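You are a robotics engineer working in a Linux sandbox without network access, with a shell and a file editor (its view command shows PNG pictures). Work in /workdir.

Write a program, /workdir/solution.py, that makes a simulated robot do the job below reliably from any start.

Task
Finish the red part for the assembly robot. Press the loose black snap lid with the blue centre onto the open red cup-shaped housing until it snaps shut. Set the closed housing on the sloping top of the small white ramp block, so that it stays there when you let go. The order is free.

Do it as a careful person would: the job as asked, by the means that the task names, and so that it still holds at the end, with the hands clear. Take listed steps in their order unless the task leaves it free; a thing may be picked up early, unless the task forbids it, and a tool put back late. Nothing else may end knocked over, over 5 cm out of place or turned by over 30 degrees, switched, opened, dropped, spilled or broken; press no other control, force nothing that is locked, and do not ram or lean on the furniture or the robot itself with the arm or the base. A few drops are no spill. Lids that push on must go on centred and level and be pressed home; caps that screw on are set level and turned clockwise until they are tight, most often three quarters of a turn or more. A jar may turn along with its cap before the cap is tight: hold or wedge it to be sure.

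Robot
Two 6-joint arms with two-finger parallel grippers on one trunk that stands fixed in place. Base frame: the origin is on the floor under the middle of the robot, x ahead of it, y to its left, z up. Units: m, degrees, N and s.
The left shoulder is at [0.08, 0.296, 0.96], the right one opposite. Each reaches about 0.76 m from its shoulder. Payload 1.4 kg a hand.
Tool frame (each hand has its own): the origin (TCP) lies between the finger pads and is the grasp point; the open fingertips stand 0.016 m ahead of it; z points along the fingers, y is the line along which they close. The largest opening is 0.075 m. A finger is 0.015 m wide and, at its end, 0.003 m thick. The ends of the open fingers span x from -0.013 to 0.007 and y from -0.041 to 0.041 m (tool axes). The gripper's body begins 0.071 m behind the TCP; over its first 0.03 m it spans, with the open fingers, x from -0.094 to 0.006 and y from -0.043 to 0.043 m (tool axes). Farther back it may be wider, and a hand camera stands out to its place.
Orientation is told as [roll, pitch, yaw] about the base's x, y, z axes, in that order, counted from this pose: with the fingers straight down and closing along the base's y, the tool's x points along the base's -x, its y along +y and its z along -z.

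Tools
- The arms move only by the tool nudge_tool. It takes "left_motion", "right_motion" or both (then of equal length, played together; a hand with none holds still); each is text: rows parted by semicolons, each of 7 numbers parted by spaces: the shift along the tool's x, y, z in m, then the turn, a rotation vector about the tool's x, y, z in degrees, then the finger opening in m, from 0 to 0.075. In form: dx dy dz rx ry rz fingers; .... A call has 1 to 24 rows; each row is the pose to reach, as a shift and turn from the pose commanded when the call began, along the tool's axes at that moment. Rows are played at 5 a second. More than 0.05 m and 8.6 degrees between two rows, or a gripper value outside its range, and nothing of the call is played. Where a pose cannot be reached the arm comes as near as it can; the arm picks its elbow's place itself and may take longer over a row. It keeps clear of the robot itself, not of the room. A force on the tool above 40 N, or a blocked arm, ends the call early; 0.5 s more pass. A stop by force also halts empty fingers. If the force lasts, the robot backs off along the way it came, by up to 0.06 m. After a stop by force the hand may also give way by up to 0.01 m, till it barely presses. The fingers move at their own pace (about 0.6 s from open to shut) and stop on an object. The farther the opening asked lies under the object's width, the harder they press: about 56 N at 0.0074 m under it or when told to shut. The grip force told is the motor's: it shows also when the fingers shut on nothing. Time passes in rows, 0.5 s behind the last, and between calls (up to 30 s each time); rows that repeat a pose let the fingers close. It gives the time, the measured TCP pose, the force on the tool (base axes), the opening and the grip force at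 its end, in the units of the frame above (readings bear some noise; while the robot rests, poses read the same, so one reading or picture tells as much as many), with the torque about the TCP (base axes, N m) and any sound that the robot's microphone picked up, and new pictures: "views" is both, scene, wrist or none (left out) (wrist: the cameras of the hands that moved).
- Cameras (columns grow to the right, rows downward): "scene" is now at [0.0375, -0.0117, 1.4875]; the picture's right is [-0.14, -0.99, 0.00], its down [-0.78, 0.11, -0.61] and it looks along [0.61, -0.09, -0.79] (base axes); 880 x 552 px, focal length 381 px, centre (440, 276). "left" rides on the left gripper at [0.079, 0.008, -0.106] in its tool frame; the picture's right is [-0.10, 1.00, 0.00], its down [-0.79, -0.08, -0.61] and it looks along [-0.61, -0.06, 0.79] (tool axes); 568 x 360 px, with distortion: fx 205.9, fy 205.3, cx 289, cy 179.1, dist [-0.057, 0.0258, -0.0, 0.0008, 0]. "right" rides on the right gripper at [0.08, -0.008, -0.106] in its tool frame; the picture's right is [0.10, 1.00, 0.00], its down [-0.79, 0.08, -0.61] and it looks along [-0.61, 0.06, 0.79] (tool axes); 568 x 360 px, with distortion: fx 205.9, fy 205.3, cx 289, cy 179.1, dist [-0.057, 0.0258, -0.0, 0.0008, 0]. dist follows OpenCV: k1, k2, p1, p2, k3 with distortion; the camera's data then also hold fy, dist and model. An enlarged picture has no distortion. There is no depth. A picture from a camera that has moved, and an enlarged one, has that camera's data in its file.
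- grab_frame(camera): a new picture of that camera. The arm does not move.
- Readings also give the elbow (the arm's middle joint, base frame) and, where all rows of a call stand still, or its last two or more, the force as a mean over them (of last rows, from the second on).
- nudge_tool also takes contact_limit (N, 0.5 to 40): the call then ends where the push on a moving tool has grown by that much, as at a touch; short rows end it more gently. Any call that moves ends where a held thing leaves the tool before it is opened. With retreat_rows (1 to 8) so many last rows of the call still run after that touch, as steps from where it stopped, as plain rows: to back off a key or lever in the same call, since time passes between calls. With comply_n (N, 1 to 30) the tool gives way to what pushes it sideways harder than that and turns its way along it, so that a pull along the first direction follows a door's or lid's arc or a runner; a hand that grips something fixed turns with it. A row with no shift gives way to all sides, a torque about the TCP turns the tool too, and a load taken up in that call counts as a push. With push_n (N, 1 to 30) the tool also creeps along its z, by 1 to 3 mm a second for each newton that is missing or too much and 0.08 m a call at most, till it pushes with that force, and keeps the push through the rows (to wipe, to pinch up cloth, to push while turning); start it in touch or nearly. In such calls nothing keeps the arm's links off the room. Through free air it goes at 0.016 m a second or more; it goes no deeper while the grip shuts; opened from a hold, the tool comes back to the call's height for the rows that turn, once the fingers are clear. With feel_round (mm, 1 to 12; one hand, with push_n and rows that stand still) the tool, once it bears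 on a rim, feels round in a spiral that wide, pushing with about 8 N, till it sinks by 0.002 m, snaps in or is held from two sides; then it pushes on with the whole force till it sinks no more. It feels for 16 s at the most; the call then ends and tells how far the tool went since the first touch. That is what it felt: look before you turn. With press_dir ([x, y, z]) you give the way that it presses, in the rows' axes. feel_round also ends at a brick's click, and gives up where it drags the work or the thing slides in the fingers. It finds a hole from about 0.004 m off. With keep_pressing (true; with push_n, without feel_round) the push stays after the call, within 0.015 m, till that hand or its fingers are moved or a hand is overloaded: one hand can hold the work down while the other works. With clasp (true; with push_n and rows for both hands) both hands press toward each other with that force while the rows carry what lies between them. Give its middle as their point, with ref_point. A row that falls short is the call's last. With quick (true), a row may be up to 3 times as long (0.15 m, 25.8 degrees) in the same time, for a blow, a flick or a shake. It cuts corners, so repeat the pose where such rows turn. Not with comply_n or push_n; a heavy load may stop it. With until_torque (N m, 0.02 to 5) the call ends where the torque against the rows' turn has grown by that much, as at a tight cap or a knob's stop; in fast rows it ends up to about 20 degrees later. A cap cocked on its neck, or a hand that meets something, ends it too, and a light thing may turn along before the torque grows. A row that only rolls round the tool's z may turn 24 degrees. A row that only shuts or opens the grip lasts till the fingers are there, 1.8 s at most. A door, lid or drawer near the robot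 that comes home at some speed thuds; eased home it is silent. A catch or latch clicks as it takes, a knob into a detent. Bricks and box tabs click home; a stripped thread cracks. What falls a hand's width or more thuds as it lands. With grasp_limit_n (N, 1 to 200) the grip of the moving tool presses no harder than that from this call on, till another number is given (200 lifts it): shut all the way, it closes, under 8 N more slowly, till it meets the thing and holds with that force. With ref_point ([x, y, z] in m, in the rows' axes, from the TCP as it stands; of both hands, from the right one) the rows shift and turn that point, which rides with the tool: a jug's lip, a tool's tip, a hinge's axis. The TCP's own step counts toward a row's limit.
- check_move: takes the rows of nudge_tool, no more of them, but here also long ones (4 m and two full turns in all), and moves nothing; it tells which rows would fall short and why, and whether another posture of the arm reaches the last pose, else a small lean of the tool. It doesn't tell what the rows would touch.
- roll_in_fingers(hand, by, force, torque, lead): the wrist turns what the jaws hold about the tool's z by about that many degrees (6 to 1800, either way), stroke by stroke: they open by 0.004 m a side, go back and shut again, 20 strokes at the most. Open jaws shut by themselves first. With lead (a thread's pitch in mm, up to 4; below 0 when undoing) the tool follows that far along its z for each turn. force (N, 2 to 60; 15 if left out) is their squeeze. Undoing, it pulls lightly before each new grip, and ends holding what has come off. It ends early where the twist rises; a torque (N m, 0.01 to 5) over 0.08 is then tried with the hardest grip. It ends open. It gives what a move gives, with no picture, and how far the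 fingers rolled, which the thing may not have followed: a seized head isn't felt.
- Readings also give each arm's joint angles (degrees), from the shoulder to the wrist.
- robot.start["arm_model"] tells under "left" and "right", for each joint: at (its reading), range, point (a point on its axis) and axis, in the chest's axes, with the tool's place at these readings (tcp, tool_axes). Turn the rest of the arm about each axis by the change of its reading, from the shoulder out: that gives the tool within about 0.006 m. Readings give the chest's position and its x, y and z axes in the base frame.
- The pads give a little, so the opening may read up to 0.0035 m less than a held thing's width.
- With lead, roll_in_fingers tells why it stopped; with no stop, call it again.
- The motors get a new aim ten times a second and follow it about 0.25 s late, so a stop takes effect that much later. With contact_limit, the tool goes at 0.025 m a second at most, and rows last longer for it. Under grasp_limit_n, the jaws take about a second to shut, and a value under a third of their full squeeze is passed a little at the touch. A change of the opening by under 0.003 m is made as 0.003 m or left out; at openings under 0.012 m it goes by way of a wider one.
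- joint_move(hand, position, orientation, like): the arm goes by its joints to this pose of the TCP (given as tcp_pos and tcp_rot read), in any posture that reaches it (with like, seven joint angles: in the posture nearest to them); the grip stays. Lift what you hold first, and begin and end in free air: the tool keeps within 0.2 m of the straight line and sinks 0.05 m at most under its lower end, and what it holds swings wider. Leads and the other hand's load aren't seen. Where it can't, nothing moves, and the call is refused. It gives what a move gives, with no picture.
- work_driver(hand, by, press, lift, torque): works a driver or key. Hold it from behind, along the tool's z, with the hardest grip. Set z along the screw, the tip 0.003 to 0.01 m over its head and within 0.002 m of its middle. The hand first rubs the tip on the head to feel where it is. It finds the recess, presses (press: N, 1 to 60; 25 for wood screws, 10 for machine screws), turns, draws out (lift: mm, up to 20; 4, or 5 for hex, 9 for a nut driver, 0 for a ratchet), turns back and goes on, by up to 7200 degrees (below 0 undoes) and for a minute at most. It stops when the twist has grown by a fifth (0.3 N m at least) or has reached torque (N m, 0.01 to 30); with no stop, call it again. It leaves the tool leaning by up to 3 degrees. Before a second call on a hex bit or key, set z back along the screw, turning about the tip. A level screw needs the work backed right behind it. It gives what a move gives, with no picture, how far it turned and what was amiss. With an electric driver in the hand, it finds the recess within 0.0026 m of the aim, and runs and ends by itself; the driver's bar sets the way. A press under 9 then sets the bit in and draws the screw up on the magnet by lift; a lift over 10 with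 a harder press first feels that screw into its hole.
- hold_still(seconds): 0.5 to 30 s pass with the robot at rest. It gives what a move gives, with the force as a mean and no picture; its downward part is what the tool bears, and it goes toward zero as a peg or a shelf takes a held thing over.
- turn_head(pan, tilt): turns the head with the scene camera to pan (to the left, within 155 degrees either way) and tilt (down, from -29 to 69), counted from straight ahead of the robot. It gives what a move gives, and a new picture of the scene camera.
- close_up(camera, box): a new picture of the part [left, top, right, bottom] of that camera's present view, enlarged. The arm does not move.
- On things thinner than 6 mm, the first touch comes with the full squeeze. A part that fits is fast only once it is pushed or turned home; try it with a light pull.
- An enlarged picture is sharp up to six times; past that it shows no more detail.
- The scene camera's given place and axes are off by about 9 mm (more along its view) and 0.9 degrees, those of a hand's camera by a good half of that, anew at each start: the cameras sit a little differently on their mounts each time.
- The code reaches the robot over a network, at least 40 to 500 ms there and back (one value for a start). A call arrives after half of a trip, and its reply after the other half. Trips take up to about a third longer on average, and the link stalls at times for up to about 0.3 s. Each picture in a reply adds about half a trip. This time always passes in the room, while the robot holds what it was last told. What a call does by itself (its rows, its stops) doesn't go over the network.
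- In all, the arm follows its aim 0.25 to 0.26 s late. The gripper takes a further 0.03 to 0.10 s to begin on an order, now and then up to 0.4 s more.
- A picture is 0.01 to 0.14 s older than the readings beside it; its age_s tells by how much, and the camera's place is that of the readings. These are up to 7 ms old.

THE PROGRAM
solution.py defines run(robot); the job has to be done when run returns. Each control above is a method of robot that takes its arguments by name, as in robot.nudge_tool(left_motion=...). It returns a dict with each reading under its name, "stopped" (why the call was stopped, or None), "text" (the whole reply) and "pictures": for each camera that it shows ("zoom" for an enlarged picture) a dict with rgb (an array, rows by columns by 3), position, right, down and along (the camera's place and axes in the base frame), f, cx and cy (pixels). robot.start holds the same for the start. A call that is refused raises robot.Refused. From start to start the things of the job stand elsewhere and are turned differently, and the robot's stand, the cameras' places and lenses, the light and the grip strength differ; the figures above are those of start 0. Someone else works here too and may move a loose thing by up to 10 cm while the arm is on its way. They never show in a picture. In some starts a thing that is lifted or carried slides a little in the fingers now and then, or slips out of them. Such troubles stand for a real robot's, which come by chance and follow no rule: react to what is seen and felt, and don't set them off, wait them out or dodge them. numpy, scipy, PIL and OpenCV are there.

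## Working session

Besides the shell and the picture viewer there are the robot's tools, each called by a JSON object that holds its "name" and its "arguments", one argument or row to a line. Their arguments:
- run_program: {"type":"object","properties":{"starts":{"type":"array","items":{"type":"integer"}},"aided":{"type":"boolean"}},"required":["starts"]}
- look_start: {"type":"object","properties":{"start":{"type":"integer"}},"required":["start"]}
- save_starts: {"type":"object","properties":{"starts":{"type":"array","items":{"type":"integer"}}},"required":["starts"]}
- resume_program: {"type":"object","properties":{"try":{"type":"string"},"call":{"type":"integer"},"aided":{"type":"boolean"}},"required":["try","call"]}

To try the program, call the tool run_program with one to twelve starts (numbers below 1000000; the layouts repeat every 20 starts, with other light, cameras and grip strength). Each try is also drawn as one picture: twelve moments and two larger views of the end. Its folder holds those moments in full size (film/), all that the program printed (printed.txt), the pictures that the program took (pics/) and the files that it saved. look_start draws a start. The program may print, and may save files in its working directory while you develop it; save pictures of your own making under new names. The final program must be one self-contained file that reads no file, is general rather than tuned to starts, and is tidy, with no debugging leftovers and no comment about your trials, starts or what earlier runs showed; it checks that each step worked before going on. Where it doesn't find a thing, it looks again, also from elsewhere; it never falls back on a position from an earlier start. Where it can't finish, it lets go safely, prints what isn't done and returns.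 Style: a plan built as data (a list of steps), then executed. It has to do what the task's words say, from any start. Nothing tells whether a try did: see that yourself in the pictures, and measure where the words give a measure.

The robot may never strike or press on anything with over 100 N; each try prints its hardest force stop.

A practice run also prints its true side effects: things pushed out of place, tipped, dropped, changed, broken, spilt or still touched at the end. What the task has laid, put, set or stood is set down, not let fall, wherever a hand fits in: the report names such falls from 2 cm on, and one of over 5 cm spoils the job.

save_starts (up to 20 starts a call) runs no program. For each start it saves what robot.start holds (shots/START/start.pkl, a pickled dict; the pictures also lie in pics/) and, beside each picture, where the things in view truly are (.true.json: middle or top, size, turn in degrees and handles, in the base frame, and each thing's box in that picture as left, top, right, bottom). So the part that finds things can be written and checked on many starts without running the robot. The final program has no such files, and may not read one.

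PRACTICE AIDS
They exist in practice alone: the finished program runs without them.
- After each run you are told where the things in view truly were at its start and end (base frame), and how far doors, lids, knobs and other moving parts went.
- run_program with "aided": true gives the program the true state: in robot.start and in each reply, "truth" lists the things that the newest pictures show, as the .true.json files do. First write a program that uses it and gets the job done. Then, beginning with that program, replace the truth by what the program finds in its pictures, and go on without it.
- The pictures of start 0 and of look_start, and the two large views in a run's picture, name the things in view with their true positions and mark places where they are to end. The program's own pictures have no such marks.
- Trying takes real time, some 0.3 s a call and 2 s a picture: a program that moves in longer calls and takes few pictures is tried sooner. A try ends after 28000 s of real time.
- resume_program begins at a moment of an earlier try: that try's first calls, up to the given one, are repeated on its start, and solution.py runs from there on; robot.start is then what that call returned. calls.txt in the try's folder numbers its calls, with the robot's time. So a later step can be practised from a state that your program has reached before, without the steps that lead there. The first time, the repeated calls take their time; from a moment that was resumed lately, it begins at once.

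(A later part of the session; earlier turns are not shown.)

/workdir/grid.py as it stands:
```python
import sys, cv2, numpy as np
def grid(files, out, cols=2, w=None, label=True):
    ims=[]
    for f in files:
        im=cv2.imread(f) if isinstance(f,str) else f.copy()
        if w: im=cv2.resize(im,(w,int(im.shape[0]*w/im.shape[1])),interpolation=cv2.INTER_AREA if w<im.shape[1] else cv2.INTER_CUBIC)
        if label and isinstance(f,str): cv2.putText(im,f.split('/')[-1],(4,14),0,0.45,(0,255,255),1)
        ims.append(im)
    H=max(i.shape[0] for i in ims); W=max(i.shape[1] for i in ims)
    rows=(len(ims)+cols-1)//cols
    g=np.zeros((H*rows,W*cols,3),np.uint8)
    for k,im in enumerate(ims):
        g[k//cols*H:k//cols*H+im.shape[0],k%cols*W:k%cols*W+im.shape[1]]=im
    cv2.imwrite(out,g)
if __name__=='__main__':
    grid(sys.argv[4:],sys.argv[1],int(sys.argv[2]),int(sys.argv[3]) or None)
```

```bash
cd /workdir && sed -n '/STEP set_on_ramp/,$p' runs/017_start13/log.txt | cut -c1-190 | head -90
```

```text
STEP set_on_ramp left closed housing ramp
   l t58.5 at [480.3   2.5 969.1] q [34.5 39.8 55.4 56.1 87.6  0.2] lag [ 0.1   1.   -1.07  0.36  0.1   0.  ] F [-7.8, 4.8, -3.6] w 0.0385 50.9 
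      miss r,t,z [-2.1  0.2 -1.2]
   pic 33 closed housing [0.4804 0.002  0.9386] lean [-0.2  0.3] share 0.91
   l t61.3 at [501.8 183.2 999.5] q [ 12.6   6.9 104.9  18.1  84.1   1.2] lag [ 0.05 -0.85  0.91 -1.04  0.3   0.32] F [6.7, -1.8, 1.1] w 0.0385 51.3 
      miss r,t,z [-0.7  0.4 -0. ]
   pic 34 closed housing [0.5123 0.1786 0.9713] lean [ -8.2 -19.5] share 0.89
   pic 35 ramp [0.522  0.1743 0.9169] lean [-0.6  2.5] share 0.79
   l t63.3 at [516.3 180.9 983.7] q [ 12.4  11.3 102.7  17.2  84.2   1.4] lag [-0.2   0.62 -0.78 -0.39 -0.1   0.58] F [-5.2, 0.6, -1.5] w 0.0385 50.3 
      miss r,t,z [ 0.7 -1.1 -1.7]
   pic 36 closed housing [0.5274 0.1768 0.9556] lean [ -7.4 -20.6] share 0.88
   pic 37 ramp [0.5182 0.1746 0.921 ] lean [ 0.1 -0.7] share 0.65
SIGHT ramp rtz [ 7.93  1.7  12.83] ang 0.9 tip in part [ 1.2 -0.7 13.9] g 28.3 skew [-2.1 -0.6  1.6]
   l t64.9 at [507.1 182.  980.3] q [ 12.7   9.1 106.4  15.1  84.5   1.3] lag [ 0.28 -0.73  0.52 -0.62  0.62  0.1 ] F [5.2, -0.8, 1.1] w 0.0385 50.6 
      miss r,t,z [-0.9  0.6 -0.4]
   pic 38 closed housing [0.5182 0.1778 0.9522] lean [ -7.5 -20.7] share 0.82
   pic 39 ramp [0.5179 0.1729 0.922 ] lean [-0.3 -1.4] share 0.68
SIGHT ramp rtz [-0.95  1.89  8.59] ang 1.4 tip in part [ 1.2 -0.7 13.9] g 28.1 skew [-2.1  0.8  1.5]
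   l t66.9 at [507.  182.1 975.2] q [ 12.7   9.7 106.5  15.   84.7   1.3] lag [ 0.    0.72 -0.1   0.1  -0.2   0.  ] F [-1.0, 1.5, 0.2] w 0.0385 51.0 
   l t67.9 at [508.  182.7 971.8] q [ 12.6  10.2 106.6  14.7  84.6   1.3] lag [ 0.1   0.82 -0.1   0.3   0.1   0.  ] F [0.4, -0.4, 2.6] w 0.0385 50.9 
   l t68.7 at [509.6 182.9 971.2] q [ 12.5  10.4 106.5  14.4  84.6   1.4] lag [ 0.1   1.13  0.1   0.3   0.   -0.1 ] F [-7.9, 1.2, 0.0] w 0.0385 51.2 
   l t69.5 at [512.3 182.  970.9] q [ 12.6  10.7 106.5  13.5  84.6   1.3] lag [-0.1   1.34  0.    0.9   0.    0.1 ] F [-5.9, 0.2, 1.6] w 0.0385 50.8 
   l t70.3 at [515.8 180.6 970.7] q [ 12.6  11.3 106.2  12.8  84.6   1.4] lag [ 0.    1.26  0.3   0.7   0.   -0.1 ] F [-3.4, 0.9, 0.3] w 0.0385 51.1 
   l t71.0 at [517.7 180.3 970.5] q [ 12.6  11.6 106.1  12.4  84.5   1.3] lag [0.   1.24 0.1  0.4  0.1  0.1 ] F [-4.1, 0.6, 2.5] w 0.0385 51.0 
   l t71.8 at [520.6 179.4 970. ] q [ 12.7  12.1 105.6  12.1  84.6   1.3] lag [-0.1   1.24  0.5   0.3  -0.1   0.  ] F [-4.4, 1.2, 1.7] w 0.0385 50.6 
   l t72.6 at [522.  178.6 970. ] q [ 12.7  12.3 105.6  11.7  84.6   1.3] lag [0.   1.32 0.   0.4  0.   0.  ] F [-1.6, 1.2, 3.5] w 0.0385 50.8 
   l t73.6 at [523.4 178.3 969.6] q [ 12.7  12.5 105.4  11.5  84.6   1.3] lag [0.   1.62 0.2  0.2  0.   0.  ] F [-4.2, 0.6, 2.7] w 0.0385 51.1 
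   l t74.4 at [526.1 177.5 969.3] q [ 12.7  13.  105.   11.1  84.4   1.3] lag [0.   1.62 0.4  0.4  0.2  0.  ] F [-6.6, 1.4, 1.9] w 0.0385 50.9 
   l t75.4 at [526.7 177.6 969.2] q [ 12.6  13.1 105.1  10.9  84.4   1.3] lag [ 0.1   1.61 -0.1   0.2   0.    0.  ] F [-4.1, 0.6, 5.6] w 0.0385 51.1 
   l t76.4 at [528.4 177.7 969.1] q [ 12.6  13.3 105.1  10.4  84.4   1.3] lag [0.  1.9 0.  0.5 0.  0. ] F [-4.7, 1.6, 5.7] w 0.0385 50.8 
   pic 40 closed housing [0.5398 0.1734 0.9411] lean [ -7.5 -20.9] share 0.89
   pic 41 ramp [0.5399 0.1682 0.9208] lean [-0.4 -2.6] share 0.75
SIGHT ramp rtz [-1.23  2.21 -1.3 ] ang 2.6 tip in part [ 1.1 -0.6 14. ] g 28.3 skew [-2.   3.4  1.1]
   l t77.9 at [527.8 177.2 969.8] q [ 12.7  13.2 105.   10.7  84.4   1.3] lag [-0.1  0.1  0.1 -0.3  0.   0. ] F [2.5, -1.0, 4.4] w 0.0385 51.3 
   l t79.5 at [522.2 178.9 969.6] q [ 12.6  12.5 105.3  12.   84.4   1.3] lag [ 0.1  -1.34 -0.3  -1.3   0.    0.  ] F [7.7, -1.8, 2.2] w 0.0385 50.6 
   pic 42 closed housing [0.5317 0.1749 0.941 ] lean [ -6.9 -17.4] share 0.83
   pic 43 ramp [0.5351 0.1694 0.9224] lean [-0.2 -0.1] share 0.72
SIGHT ramp rtz [-5.42  1.47 -2.99] ang 3.5 tip in part [ 1.2 -0.7 13.8] g 28.2 skew [-2.1  3.6  1.2]
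   l t80.8 at [517.1 179.2 969.7] q [ 13.   10.9 107.8  10.2  85.2   1.5] lag [ 0.29 -1.18 -0.49 -1.88  0.35  0.32] F [7.6, -0.2, 1.2] w 0.0385 50.7 
      miss r,t,z [ -8.7   0.8 -12.2]
   l t81.8 at [522.7 176.  978.5] q [ 13.2  10.8 106.9   9.4  85.1   1.4] lag [ 0.18 -1.04 -0.62 -1.81  0.1   0.1 ] F [-3.2, 2.1, -2.8] w 0.0385 50.7 
      miss r,t,z [-2.5 -0.9 -3.4]
   pic 44 closed housing [0.5334 0.1721 0.9503] lean [ -7.  -19.9] share 0.91
   pic 45 ramp [0.5296 0.1696 0.9228] lean [-0.1  0.3] share 0.71
SIGHT ramp rtz [2.23 0.39 5.86] ang 0.7 tip in part [ 1.2 -0.7 13.9] g 28.3 skew [-2.1  3.3  1.4]
   l t84.3 at [522.1 175.3 971.4] q [ 13.3  11.7 106.8   9.7  85.3   1.4] lag [-0.1  0.4  0.1 -0.3 -0.2  0. ] F [-2.6, 0.6, 1.4] w 0.0385 51.0 
   l t85.3 at [523.8 175.8 971.1] q [ 13.2  11.9 106.8   9.4  85.1   1.4] lag [0.1 1.1 0.  0.3 0.2 0. ] F [-7.1, 1.0, 0.1] w 0.0385 51.0 
   l t86.1 at [525.2 175.5 971.3] q [ 13.2  12.  106.8   8.9  85.2   1.4] lag [ 0.   1.5  0.   0.5 -0.1  0. ] F [-4.7, 1.6, 2.9] w 0.0385 51.0 
   l t86.9 at [526.8 174.6 971. ] q [ 13.3  12.4 106.5   8.7  85.2   1.4] lag [-0.1  1.6  0.3  0.2  0.   0. ] F [-2.6, 0.7, 4.1] w 0.0385 50.8 
   l t87.7 at [529.5 173.3 971.1] q [ 13.3  12.8 106.4   8.1  85.2   1.4] lag [0.   1.29 0.1  0.6  0.   0.  ] F [-6.9, 2.8, 3.1] w 0.0385 51.1 
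   l t88.5 at [532.2 172.4 970.9] q [ 13.4  13.2 106.2   7.3  85.2   1.4] lag [-0.1   1.14  0.2   0.8   0.    0.  ] F [-7.8, 2.7, 2.6] w 0.0385 51.1 
   l t89.2 at [535.  172.7 970.8] q [ 13.2  13.6 105.8   7.1  85.1   1.4] lag [0.2  1.06 0.4  0.2  0.1  0.  ] F [-7.6, 1.7, 2.3] w 0.0385 50.2 
   l t90.2 at [535.8 172.2 970.7] q [ 13.2  13.8 105.7   7.   85.1   1.4] lag [0.   1.22 0.1  0.1  0.   0.  ] F [-5.8, 1.7, 4.3] w 0.0385 50.6 
   l t91.0 at [539.2 171.9 970.6] q [ 13.2  14.1 105.7   5.9  85.    1.4] lag [0.  1.4 0.  1.1 0.1 0. ] F [-4.4, 1.5, 5.4] w 0.0385 51.5 
   l t91.8 at [540.8 171.  970.4] q [ 13.2  14.5 105.4   5.7  85.    1.4] lag [0.   1.48 0.3  0.2  0.   0.  ] F [-5.0, 0.2, 6.6] w 0.0385 51.1 
   l t92.6 at [543.6 169.9 970.5] q [ 13.3  15.  104.9   5.4  85.    1.4] lag [-0.1   1.12  0.5   0.3   0.    0.  ] F [-4.4, 0.8, 4.5] w 0.0385 51.3 
   l t93.4 at [545.8 168.9 970.3] q [ 13.3  15.2 104.9   4.7  85.    1.4] lag [0.   1.24 0.   0.7  0.   0.  ] F [-5.8, 1.5, 5.7] w 0.0385 50.6 
   l t94.2 at [548.4 167.8 970.2] q [ 13.4  15.7 104.7   4.1  84.9   1.4] lag [-0.1   1.21  0.2   0.6   0.1   0.  ] F [-8.6, 2.2, 6.1] w 0.0385 51.3 
   l t95.0 at [549.6 167.4 970. ] q [ 13.4  15.8 104.7   3.7  85.    1.4] lag [ 0.    1.38  0.    0.4  -0.1   0.  ] F [-3.2, 1.5, 6.8] w 0.0385 50.6 
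   l t96.0 at [551.3 167.1 970. ] q [ 13.4  16.2 104.5   3.4  85.    1.4] lag [0.   1.45 0.2  0.3  0.   0.  ] F [-2.9, 1.2, 8.0] w 0.0385 51.0 
   l t96.8 at [553.3 166.3 969.7] q [ 13.4  16.4 104.4   2.8  85.    1.4] lag [0.   1.39 0.1  0.6  0.   0.  ] F [-4.4, 1.6, 6.8] w 0.0385 50.8 
   l t97.5 at [556.1 165.8 969.7] q [ 13.4  16.8 104.4   1.8  85.    1.4] lag [0.   1.46 0.   1.   0.   0.  ] F [-2.9, 0.3, 8.2] w 0.0385 50.6 
   l t98.3 at [557.7 165.7 969.5] q [ 13.4  17.  104.3   1.5  85.    1.4] lag [0.   1.39 0.1  0.3  0.   0.  ] F [-6.0, 1.8, 8.5] w 0.0385 51.2 
   l t99.1 at [559.7 164.8 969.7] q [ 13.4  17.3 104.3   0.7  85.    1.4] lag [0.   1.56 0.   0.8  0.   0.  ] F [-4.8, 1.6, 7.8] w 0.0385 51.6 
   l t100.1 at [562.4 163.7 969.2] q [ 13.4  17.7 104.3  -0.2  85.    1.4] lag [0.   1.62 0.   0.9  0.   0.  ] F [-7.5, 2.8, 9.1] w 0.0385 50.9 
   l t100.9 at [564.6 163.5 969.2] q [ 13.4  17.9 104.3  -1.   85.    1.4] lag [0.   1.47 0.   0.8  0.   0.  ] F [-4.4, 1.3, 9.6] w 0.0385 51.3 
   l t101.7 at [565.2 163.8 969. ] q [ 13.3  18.1 104.3  -1.2  84.9   1.4] lag [0.1  1.72 0.   0.2  0.1  0.  ] F [-6.1, 1.7, 9.1] w 0.0385 51.0 
   pic 46 closed housing [0.5785 0.1592 0.9419] lean [ -8.2 -24.5] share 0.93
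   pic 47 ramp [0.5474 0.1711 0.9184] lean [-0.3 -1.7] share 0.32
TROUBLE the ramp is not where it was
   l t103.3 at [565.7 164.4 969.6] q [ 13.3  18.1 104.1  -1.   84.9   1.4] lag [ 0.   0.   0.2 -0.2  0.   0. ] F [-3.4, 0.4, 8.5] w 0.0385 51.2 
   l t104.9 at [547.4 168.2 969.3] q [13.3 18.  98.7 12.7 84.9  1.4] lag [ 0.   -2.63 -0.91 -5.61  0.    0.  ] F [-5.7, 0.8, -1.6] w 0.0385 51.0 
      miss r,t,z [-18.7  -1.1 -35.7]
   l t106.3 at [560.1 165.4 981.9] q [13.3 18.  98.3  9.  84.9  1.5] lag [ 0.   -4.48 -0.54 -5.06  0.   -0.1 ] F [0.8, 0.3, -2.7] w 0.0385 50.6 
      miss r,t,z [ -5.7  -0.5 -23.1]
   pic 48 closed housing [0.5713 0.1612 0.954 ] lean [ -7.4 -21.1] share 0.93
   l t109.3 at [ 372.9  261.4 1009.3] q [  5.9  -9.5 109.3  48.9  87.9   0.1] lag [-0.63 -4.64  1.67 -2.32 -0.94 -0.18] F [3.5, 0.0, 1.1] w 0.0385 50.5 
      miss r,t,z [-6.4  0.3  0.9]
   l t110.1 at [ 376.3  261.4 1007.5] q [  5.4  -9.6 110.2  47.2  87.1   0.1] lag [-0.47 -2.85  1.29 -1.95 -0.81  0.  ] F [4.0, -1.2, 2.6] w 0.0385 50.9 
      miss r,t,z [-3.   0.8 -0.9]
   pic 49 closed housing [0.3769 0.2612 0.977 ] lean [0.3 0. ] share 0.82
   l t112.0 at [377.  261.4 988.5] q [  5.4  -6.  110.1  47.7  87.1   0.1] lag [ 0.   -2.03  0.1  -0.5   0.    0.  ] F [-6.0, 1.0, -4.7] w 0.0385 51.0 
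   l t113.1 at [377.8 260.9 978.1] q [  5.5  -3.8 109.9  47.9  87.1   0.1] lag [-0.1  -0.63  0.2  -0.2   0.    0.  ] F [-3.5, 0.4, -2.5] w 0.0385 50.7 
   l t114.1 at [377.9 260.4 970.8] q [  5.6  -2.5 109.9  48.   87.1   0. ] lag [-0.1   0.26  0.   -0.1   0.    0.1 ] F [-4.9, 0.4, -2.2] w 0.0385 51.2 
   l t115.1 at [378.1 260.7 965.6] q [  5.5  -1.2 109.6  48.3  87.1   0.1] lag [ 0.1   0.26  0.3  -0.3   0.   -0.1 ] F [-2.3, 0.3, -1.2] w 0.0385 50.8 
   l t116.1 at [377.9 261.  962. ] q [  5.5  -0.4 109.6  48.4  87.1   0. ] lag [ 0.    0.76  0.   -0.1   0.    0.1 ] F [-4.9, 0.7, -3.1] w 0.0385 50.9 
   l t117.1 at [377.4 260.5 957.5] q [  5.6   0.4 109.5  48.5  87.1   0.1] lag [-0.1   0.76  0.1  -0.1   0.   -0.1 ] F [-3.4, -0.4, -1.3] w 0.0385 51.1 
   l t117.9 at [377.9 259.9 954.9] q [  5.7   1.  109.4  48.6  87.1   0.1] lag [-0.1   0.96  0.1  -0.1   0.    0.  ] F [-4.7, 0.9, -1.1] w 0.0385 51.4 
   l t118.7 at [378.  260.  952.3] q [  5.6   1.7 109.2  48.7  87.1   0.1] lag [ 0.1   0.95  0.2  -0.1   0.    0.  ] F [-1.2, 0.2, 1.4] w 0.0385 51.0 
   l t119.5 at [378.4 260.1 952.1] q [  5.6   2.  108.8  49.1  87.1   0.1] lag [ 0.    1.34  0.4  -0.4   0.    0.  ] F [-3.9, 1.0, 0.4] w 0.0385 50.8 
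```

View /workdir/runs/017_start13/film.png

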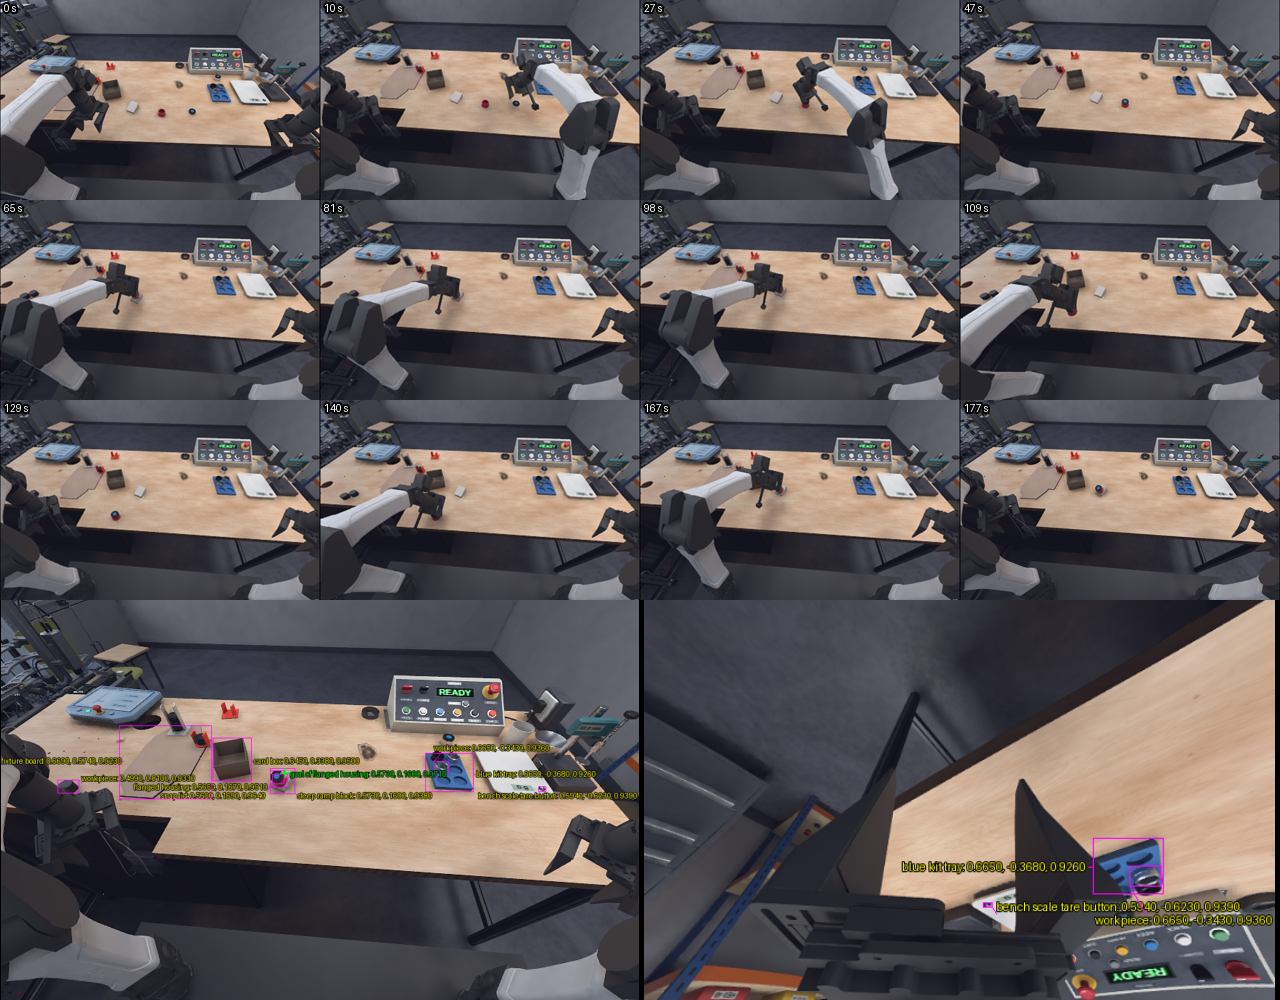

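```bash
cd /workdir && python3 grid.py view/a.png 3 520 runs/017_start13/dbg_0{33,34,35,37,39,41}.jpg runs/017_start10/dbg_0{33,35,37}.jpg; for s in 7 10 13 18; do echo == $s; grep -v "^   [lr] t\|miss r\|^   pic" runs/017_start$s/log.txt | cut -c1-150 | head -48; done
```

```text
== 7
PLAN [('pick', 'right', 'lid', 'housing'), ('press_home', 'right', 'lid', 'housing'), ('park', 'right', None, None), ('pick', 'left', 'closed housing'
STEP pick right lid housing
GRIPMISS [ 0.1 -1.5 -5.9]
GRIPMISS [ 1.4 -1.   0.8]
STEP press_home right lid housing
SIGHT housing rtz [ 1.81  0.09 18.13] ang 1.4 tip in part [-0.1 -0.1  2.8] g 27.2 skew [ 2.8  2.8 -1.5]
SIGHT housing rtz [-2.23  1.09  7.75] ang 0.2 tip in part [-0.1 -0.1  2.8] g 27.2 skew [ 2.9  2.5 -1.6]
SIGHT housing rtz [ 0.38  1.   12.55] ang 0.2 tip in part [ 0.1 -0.   2.7] g 27.3 skew [ 2.9  2.7 -1.5]
SIGHT housing rtz [1.86 1.11 3.52] ang 0.4 tip in part [0.2 0.  2.7] g 27.2 skew [ 2.6  1.7 -1.4]
SIGHT housing rtz [-0.47  1.44  4.42] ang 0.3 tip in part [ 0.  -0.1  2.8] g 27.1 skew [ 2.8  2.5 -1.5]
SIGHT housing rtz [-0.8   2.    8.76] ang 0.3 tip in part [-0.2 -0.1  2.8] g 27.1 skew [ 2.8  2.5 -1.5]
SIGHT housing rtz [-1.34  1.62  7.84] ang 0.5 tip in part [-0.1 -0.1  2.8] g 27.1 skew [ 2.8  2.6 -1.5]
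SIGHT housing rtz [-0.3  -0.67  8.31] ang 0.2 tip in part [ 0.1 -0.   2.7] g 27.1 skew [ 2.8  2.6 -1.5]
SIGHT housing rtz [ 0.24 -0.25  3.18] ang 0.7 tip in part [-0.  -0.1  2.8] g 27.1 skew [ 2.7  2.5 -1.5]
PUSH 20.0 False
SIGHT housing rtz [-1.26  0.04  8.06] ang 1.4 tip in part [-0.1 -0.1  2.8] g 27.1 skew [ 2.7  2.7 -1.5]
SIGHT housing rtz [ 0.29  2.09 11.24] ang 0.3 tip in part [-0.1 -0.1  2.8] g 27.2 skew [ 2.9  2.6 -1.5]
SIGHT housing rtz [-1.25  0.22  9.41] ang 0.2 tip in part [-0.3 -0.2  2.9] g 27.1 skew [ 2.7  2.6 -1.5]
SIGHT housing rtz [0.65 0.08 1.24] ang 0.2 tip in part [-0.4 -0.2  2.9] g 27.0 skew [ 2.7  2.2 -1.5]
PUSH 14.0 True
AFTER SNAP
SIGHT housing rtz [0.6  0.03 0.01] ang 0.6 tip in part [-0.3 -0.1  2.8] g 26.8 skew [ 2.6  1.8 -1.4]
STEP park right None None
STEP pick left closed housing ramp
GRIPMISS [ 1.6 -1.2 -2.9]
GRIPMISS [-0.1  0.1 -0.8]
STEP set_on_ramp left closed housing ramp
SIGHT ramp rtz [ 4.72  2.72 14.83] ang 2.2 tip in part [ 2.   1.3 13. ] g 30.9 skew [-3.5  1.   3.2]
SIGHT ramp rtz [-0.72 -1.14 12.69] ang 0.3 tip in part [ 2.   1.3 13. ] g 30.9 skew [-3.6  1.5  3.1]
TROUBLE the ramp is not where it was
PLAN [('pick', 'left', 'closed housing', 'ramp'), ('set_on_ramp', 'left', 'closed housing', 'ramp')]
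STEP pick left closed housing ramp
GRIPMISS [ 1.1 -0.5 -1.1]
STEP set_on_ramp left closed housing ramp
SIGHT ramp rtz [-1.46 -1.08 16.16] ang 0.8 tip in part [-1.1 -0.1 12.4] g 27.1 skew [-3.2  0.7  3.8]
SIGHT ramp rtz [-0.05  0.14 10.45] ang 0.9 tip in part [-1.1 -0.1 12.4] g 26.9 skew [-2.8  0.2  3.5]
SIGHT ramp rtz [-0.98  1.46  1.92] ang 2.0 tip in part [-1.2 -0.  12.4] g 27.0 skew [-2.7 -0.2  3.5]
ONRAMP [ 6.6 -3.1  3.5]
PLAN []
== 10
PLAN [('pick', 'right', 'lid', 'housing'), ('press_home', 'right', 'lid', 'housing'), ('pick', 'right', 'closed housing', 'ramp'), ('set_on_ramp', 'ri
STEP pick right lid housing
GRIPMISS [ 1.   0.4 -4.9]
GRIPMISS [0.3 0.1 1.2]
STEP press_home right lid housing
SIGHT housing rtz [ 1.   -1.01 18.04] ang 0.9 tip in part [1.3 0.4 2.5] g 27.8 skew [ 0.4  2.3 -0.2]
SIGHT housing rtz [ 0.45 -0.15 10.95] ang 0.5 tip in part [1.3 0.4 2.5] g 27.8 skew [ 0.4  2.5 -0.2]
SIGHT housing rtz [ 0.79 -0.5   3.69] ang 0.8 tip in part [1.6 0.5 2.4] g 27.4 skew [ 0.3  1.6 -0.1]
PUSH 20.0 False
SIGHT housing rtz [-0.4   0.    6.56] ang 1.2 tip in part [1.3 0.4 2.4] g 26.8 skew [ 0.4  2.4 -0.2]
SIGHT housing rtz [ 0.77 -0.1  11.47] ang 0.2 tip in part [1.1 0.3 2.5] g 26.7 skew [ 0.6  2.5 -0.3]
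SIGHT housing rtz [ 0.28 -0.33  3.44] ang 0.2 tip in part [1.2 0.3 2.4] g 26.7 skew [ 0.6  2.2 -0.3]
PUSH 20.0 False
SIGHT housing rtz [-0.41 -0.4   9.69] ang 1.4 tip in part [1.1 0.3 2.5] g 26.3 skew [ 0.4  2.3 -0.2]
SIGHT housing rtz [-0.62  1.53 12.8 ] ang 0.4 tip in part [1.3 0.4 2.4] g 26.3 skew [ 0.5  2.5 -0.2]
SIGHT housing rtz [-0.41 -0.24 12.49] ang 0.1 tip in part [1.2 0.3 2.4] g 26.4 skew [ 0.5  2.5 -0.2]
SIGHT housing rtz [-0.09  0.11  3.15] ang 1.1 tip in part [1.4 0.4 2.4] g 26.1 skew [ 0.6  2.  -0.3]
PUSH 14.0 True
AFTER SNAP
SIGHT housing rtz [0.17 0.01 0.24] ang 1.1 tip in part [1.1 0.3 2.4] g 25.6 skew [ 0.6  0.5 -0.3]
STEP pick right closed housing ramp
GRIPMISS [ 0.5 -0.  -2. ]
STEP set_on_ramp right closed housing ramp
TROUBLE the closed housing has shifted in the fingers
TROUBLE the closed housing cannot be seen
TROUBLE the closed housing cannot be seen
PLAN [('pick', 'left', 'closed housing', 'ramp'), ('set_on_ramp', 'left', 'closed housing', 'ramp')]
STEP pick left closed housing ramp
TROUBLE the closed housing has been moved
PLAN []
== 13
PLAN [('pick', 'right', 'lid', 'housing'), ('press_home', 'right', 'lid', 'housing'), ('park', 'right', None, None), ('pick', 'left', 'closed housing'
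STEP pick right lid housing
GRIPMISS [-0.1  1.3 -4.8]
GRIPMISS [0.6 1.6 1.2]
STEP press_home right lid housing
SIGHT housing rtz [ 1.27 -1.29 16.22] ang 1.0 tip in part [-0.8 -0.2  3. ] g 27.5 skew [ 1.8  1.9 -1. ]
SIGHT housing rtz [ 3.83  0.97 15.68] ang 0.7 tip in part [-0.8 -0.2  2.9] g 27.5 skew [ 1.9  2.1 -1. ]
SIGHT housing rtz [-1.16  1.15  9.19] ang 0.1 tip in part [-0.5 -0.1  2.8] g 27.5 skew [ 1.9  2.1 -1. ]
SIGHT housing rtz [-0.47  0.51 11.69] ang 0.2 tip in part [-0.9 -0.2  3. ] g 27.4 skew [ 1.9  2.1 -1. ]
SIGHT housing rtz [0.95 0.04 1.  ] ang 0.1 tip in part [-0.9 -0.2  3. ] g 27.3 skew [ 1.9  1.5 -1. ]
PUSH 14.0 True
AFTER SNAP
SIGHT housing rtz [ 0.99 -0.   -0.26] ang 0.9 tip in part [-1.  -0.2  3. ] g 26.7 skew [ 1.9  1.2 -1. ]
STEP park right None None
STEP pick left closed housing ramp
GRIPMISS [ 1.  -1.  -3.3]
GRIPMISS [-1.2  0.4 -2.1]
STEP set_on_ramp left closed housing ramp
SIGHT ramp rtz [ 7.93  1.7  12.83] ang 0.9 tip in part [ 1.2 -0.7 13.9] g 28.3 skew [-2.1 -0.6  1.6]
SIGHT ramp rtz [-0.95  1.89  8.59] ang 1.4 tip in part [ 1.2 -0.7 13.9] g 28.1 skew [-2.1  0.8  1.5]
SIGHT ramp rtz [-1.23  2.21 -1.3 ] ang 2.6 tip in part [ 1.1 -0.6 14. ] g 28.3 skew [-2.   3.4  1.1]
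SIGHT ramp rtz [-5.42  1.47 -2.99] ang 3.5 tip in part [ 1.2 -0.7 13.8] g 28.2 skew [-2.1  3.6  1.2]
SIGHT ramp rtz [2.23 0.39 5.86] ang 0.7 tip in part [ 1.2 -0.7 13.9] g 28.3 skew [-2.1  3.3  1.4]
TROUBLE the ramp is not where it was
PLAN [('pick', 'left', 'closed housing', 'ramp'), ('set_on_ramp', 'left', 'closed housing', 'ramp')]
STEP pick left closed housing ramp
GRIPMISS [-0.8  0.9 -4.9]
GRIPMISS [-0.1  1.3  1.9]
STEP set_on_ramp left closed housing ramp
SIGHT ramp rtz [-0.5   0.98 12.71] ang 1.4 tip in part [ 0.5  0.  10. ] g 26.8 skew [-1.5  2.2  1.9]
SIGHT ramp rtz [-7.26  1.81 16.08] ang 4.1 tip in part [ 0.6  0.1 10. ] g 26.8 skew [-1.6 -1.9  2.3]
SIGHT ramp rtz [ 7.9  -1.27  6.33] ang 0.8 tip in part [ 0.6  0.1 10. ] g 26.8 skew [-1.5 -1.2  2.1]
SIGHT ramp rtz [-1.22 -0.5   6.29] ang 2.6 tip in part [ 0.6  0.1 10. ] g 26.6 skew [-1.5  1.3  1.9]
SIGHT ramp rtz [-0.08 -0.09  0.34] ang 1.9 tip in part [0.6 0.  9.9] g 26.8 skew [-1.5  1.5  1.9]
ONRAMP [ 7.3 -0.6  0.5]
PLAN []
== 18
PLAN [('pick', 'left', 'housing', 'free spot'), ('set_down', 'left', 'housing', 'free spot'), ('park', 'left', None, None), ('pick', 'right', 'lid', '
STEP pick left housing free spot
GRIPMISS [ 1.6 -0.1 -3.2]
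GRIPMISS [-0.9  1.1  4.1]
GRIPMISS [ 1.7 -0.2 -0. ]
STEP set_down left housing free spot
STEP park left None None
STEP pick right lid housing
GRIPMISS [ 2.4  1.3 -0.5]
GRIPMISS [-0.2  0.  -1.2]
STEP press_home right lid housing
SIGHT housing rtz [ 0.91 -2.   17.81] ang 1.1 tip in part [ 0.  -0.1  4.9] g 28.0 skew [ 0.2 -0.3 -0.1]
SIGHT housing rtz [-1.59 -0.5   8.01] ang 0.7 tip in part [0.3 0.  4.8] g 28.0 skew [ 0.4 -0.1 -0.2]
SIGHT housing rtz [ 0.09 -0.43 10.79] ang 0.2 tip in part [0.3 0.  4.8] g 28.0 skew [ 0.5  0.  -0.3]
SIGHT housing rtz [ 0.66 -0.2   2.88] ang 0.7 tip in part [0.4 0.1 4.7] g 28.1 skew [ 0.4 -0.2 -0.2]
PUSH 24.0 True
AFTER SNAP
SIGHT housing rtz [ 0.8   0.   -0.17] ang 1.0 tip in part [0.5 0.1 4.4] g 28.3 skew [-0.1 -1.9  0.1]
STEP park right None None
STEP pick left closed housing ramp
GRIPMISS [ 0.3 -0.5 -5.7]
GRIPMISS [ 0.5 -0.9  2.6]
STEP set_on_ramp left closed housing ramp
SIGHT ramp rtz [ 2.81  4.44 10.41] ang 1.1 tip in part [-0.9  0.8  9. ] g 27.5 skew [ 1.4 -0.6 -1.8]
SIGHT ramp rtz [-1.71  0.15  9.72] ang 0.2 tip in part [-0.9  0.8  8.9] g 27.5 skew [ 1.5 -0.4 -1.9]
SIGHT ramp rtz [2.6  0.31 1.08] ang 2.4 tip in part [-1.   0.9  9. ] g 27.5 skew [ 1.1 -0.7 -1.5]
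SIGHT ramp rtz [-6.96  0.17  0.32] ang 1.3 tip in part [-1.   0.8  8.9] g 27.4 skew [ 1.4 -0.5 -1.8]
SIGHT ramp rtz [-4.34  1.05  4.3 ] ang 1.3 tip in part [-0.9  0.8  8.9] g 27.4 skew [ 1.  -0.3 -1.3]
SIGHT ramp rtz [-0.29 -0.12 10.68] ang 0.0 tip in part [-1.   0.8  8.9] g 27.5 skew [ 1.1 -0.3 -1.4]
SIGHT ramp rtz [-5.08 -0.38  0.27] ang 0.5 tip in part [-1.   0.8  9. ] g 27.4 skew [ 1.5 -0.5 -1.9]
SIGHT ramp rtz [-10.28   1.17   0.74] ang 0.8 tip in part [-1.   0.9  9. ] g 27.3 skew [ 1.4 -0.5 -1.8]
SIGHT ramp rtz [-1.08  1.55 11.64] ang 0.7 tip in part [-0.9  0.8  8.9] g 27.5 skew [ 1.5 -0.3 -1.9]
SIGHT ramp rtz [-0.62  0.86  2.3 ] ang 1.0 tip in part [-1.   0.9  9. ] g 27.5 skew [ 1.5 -0.6 -1.9]
ONRAMP [ 8.1 -1.   4.1]
TROUBLE the closed housing has not stayed on the ramp
PLAN []
```

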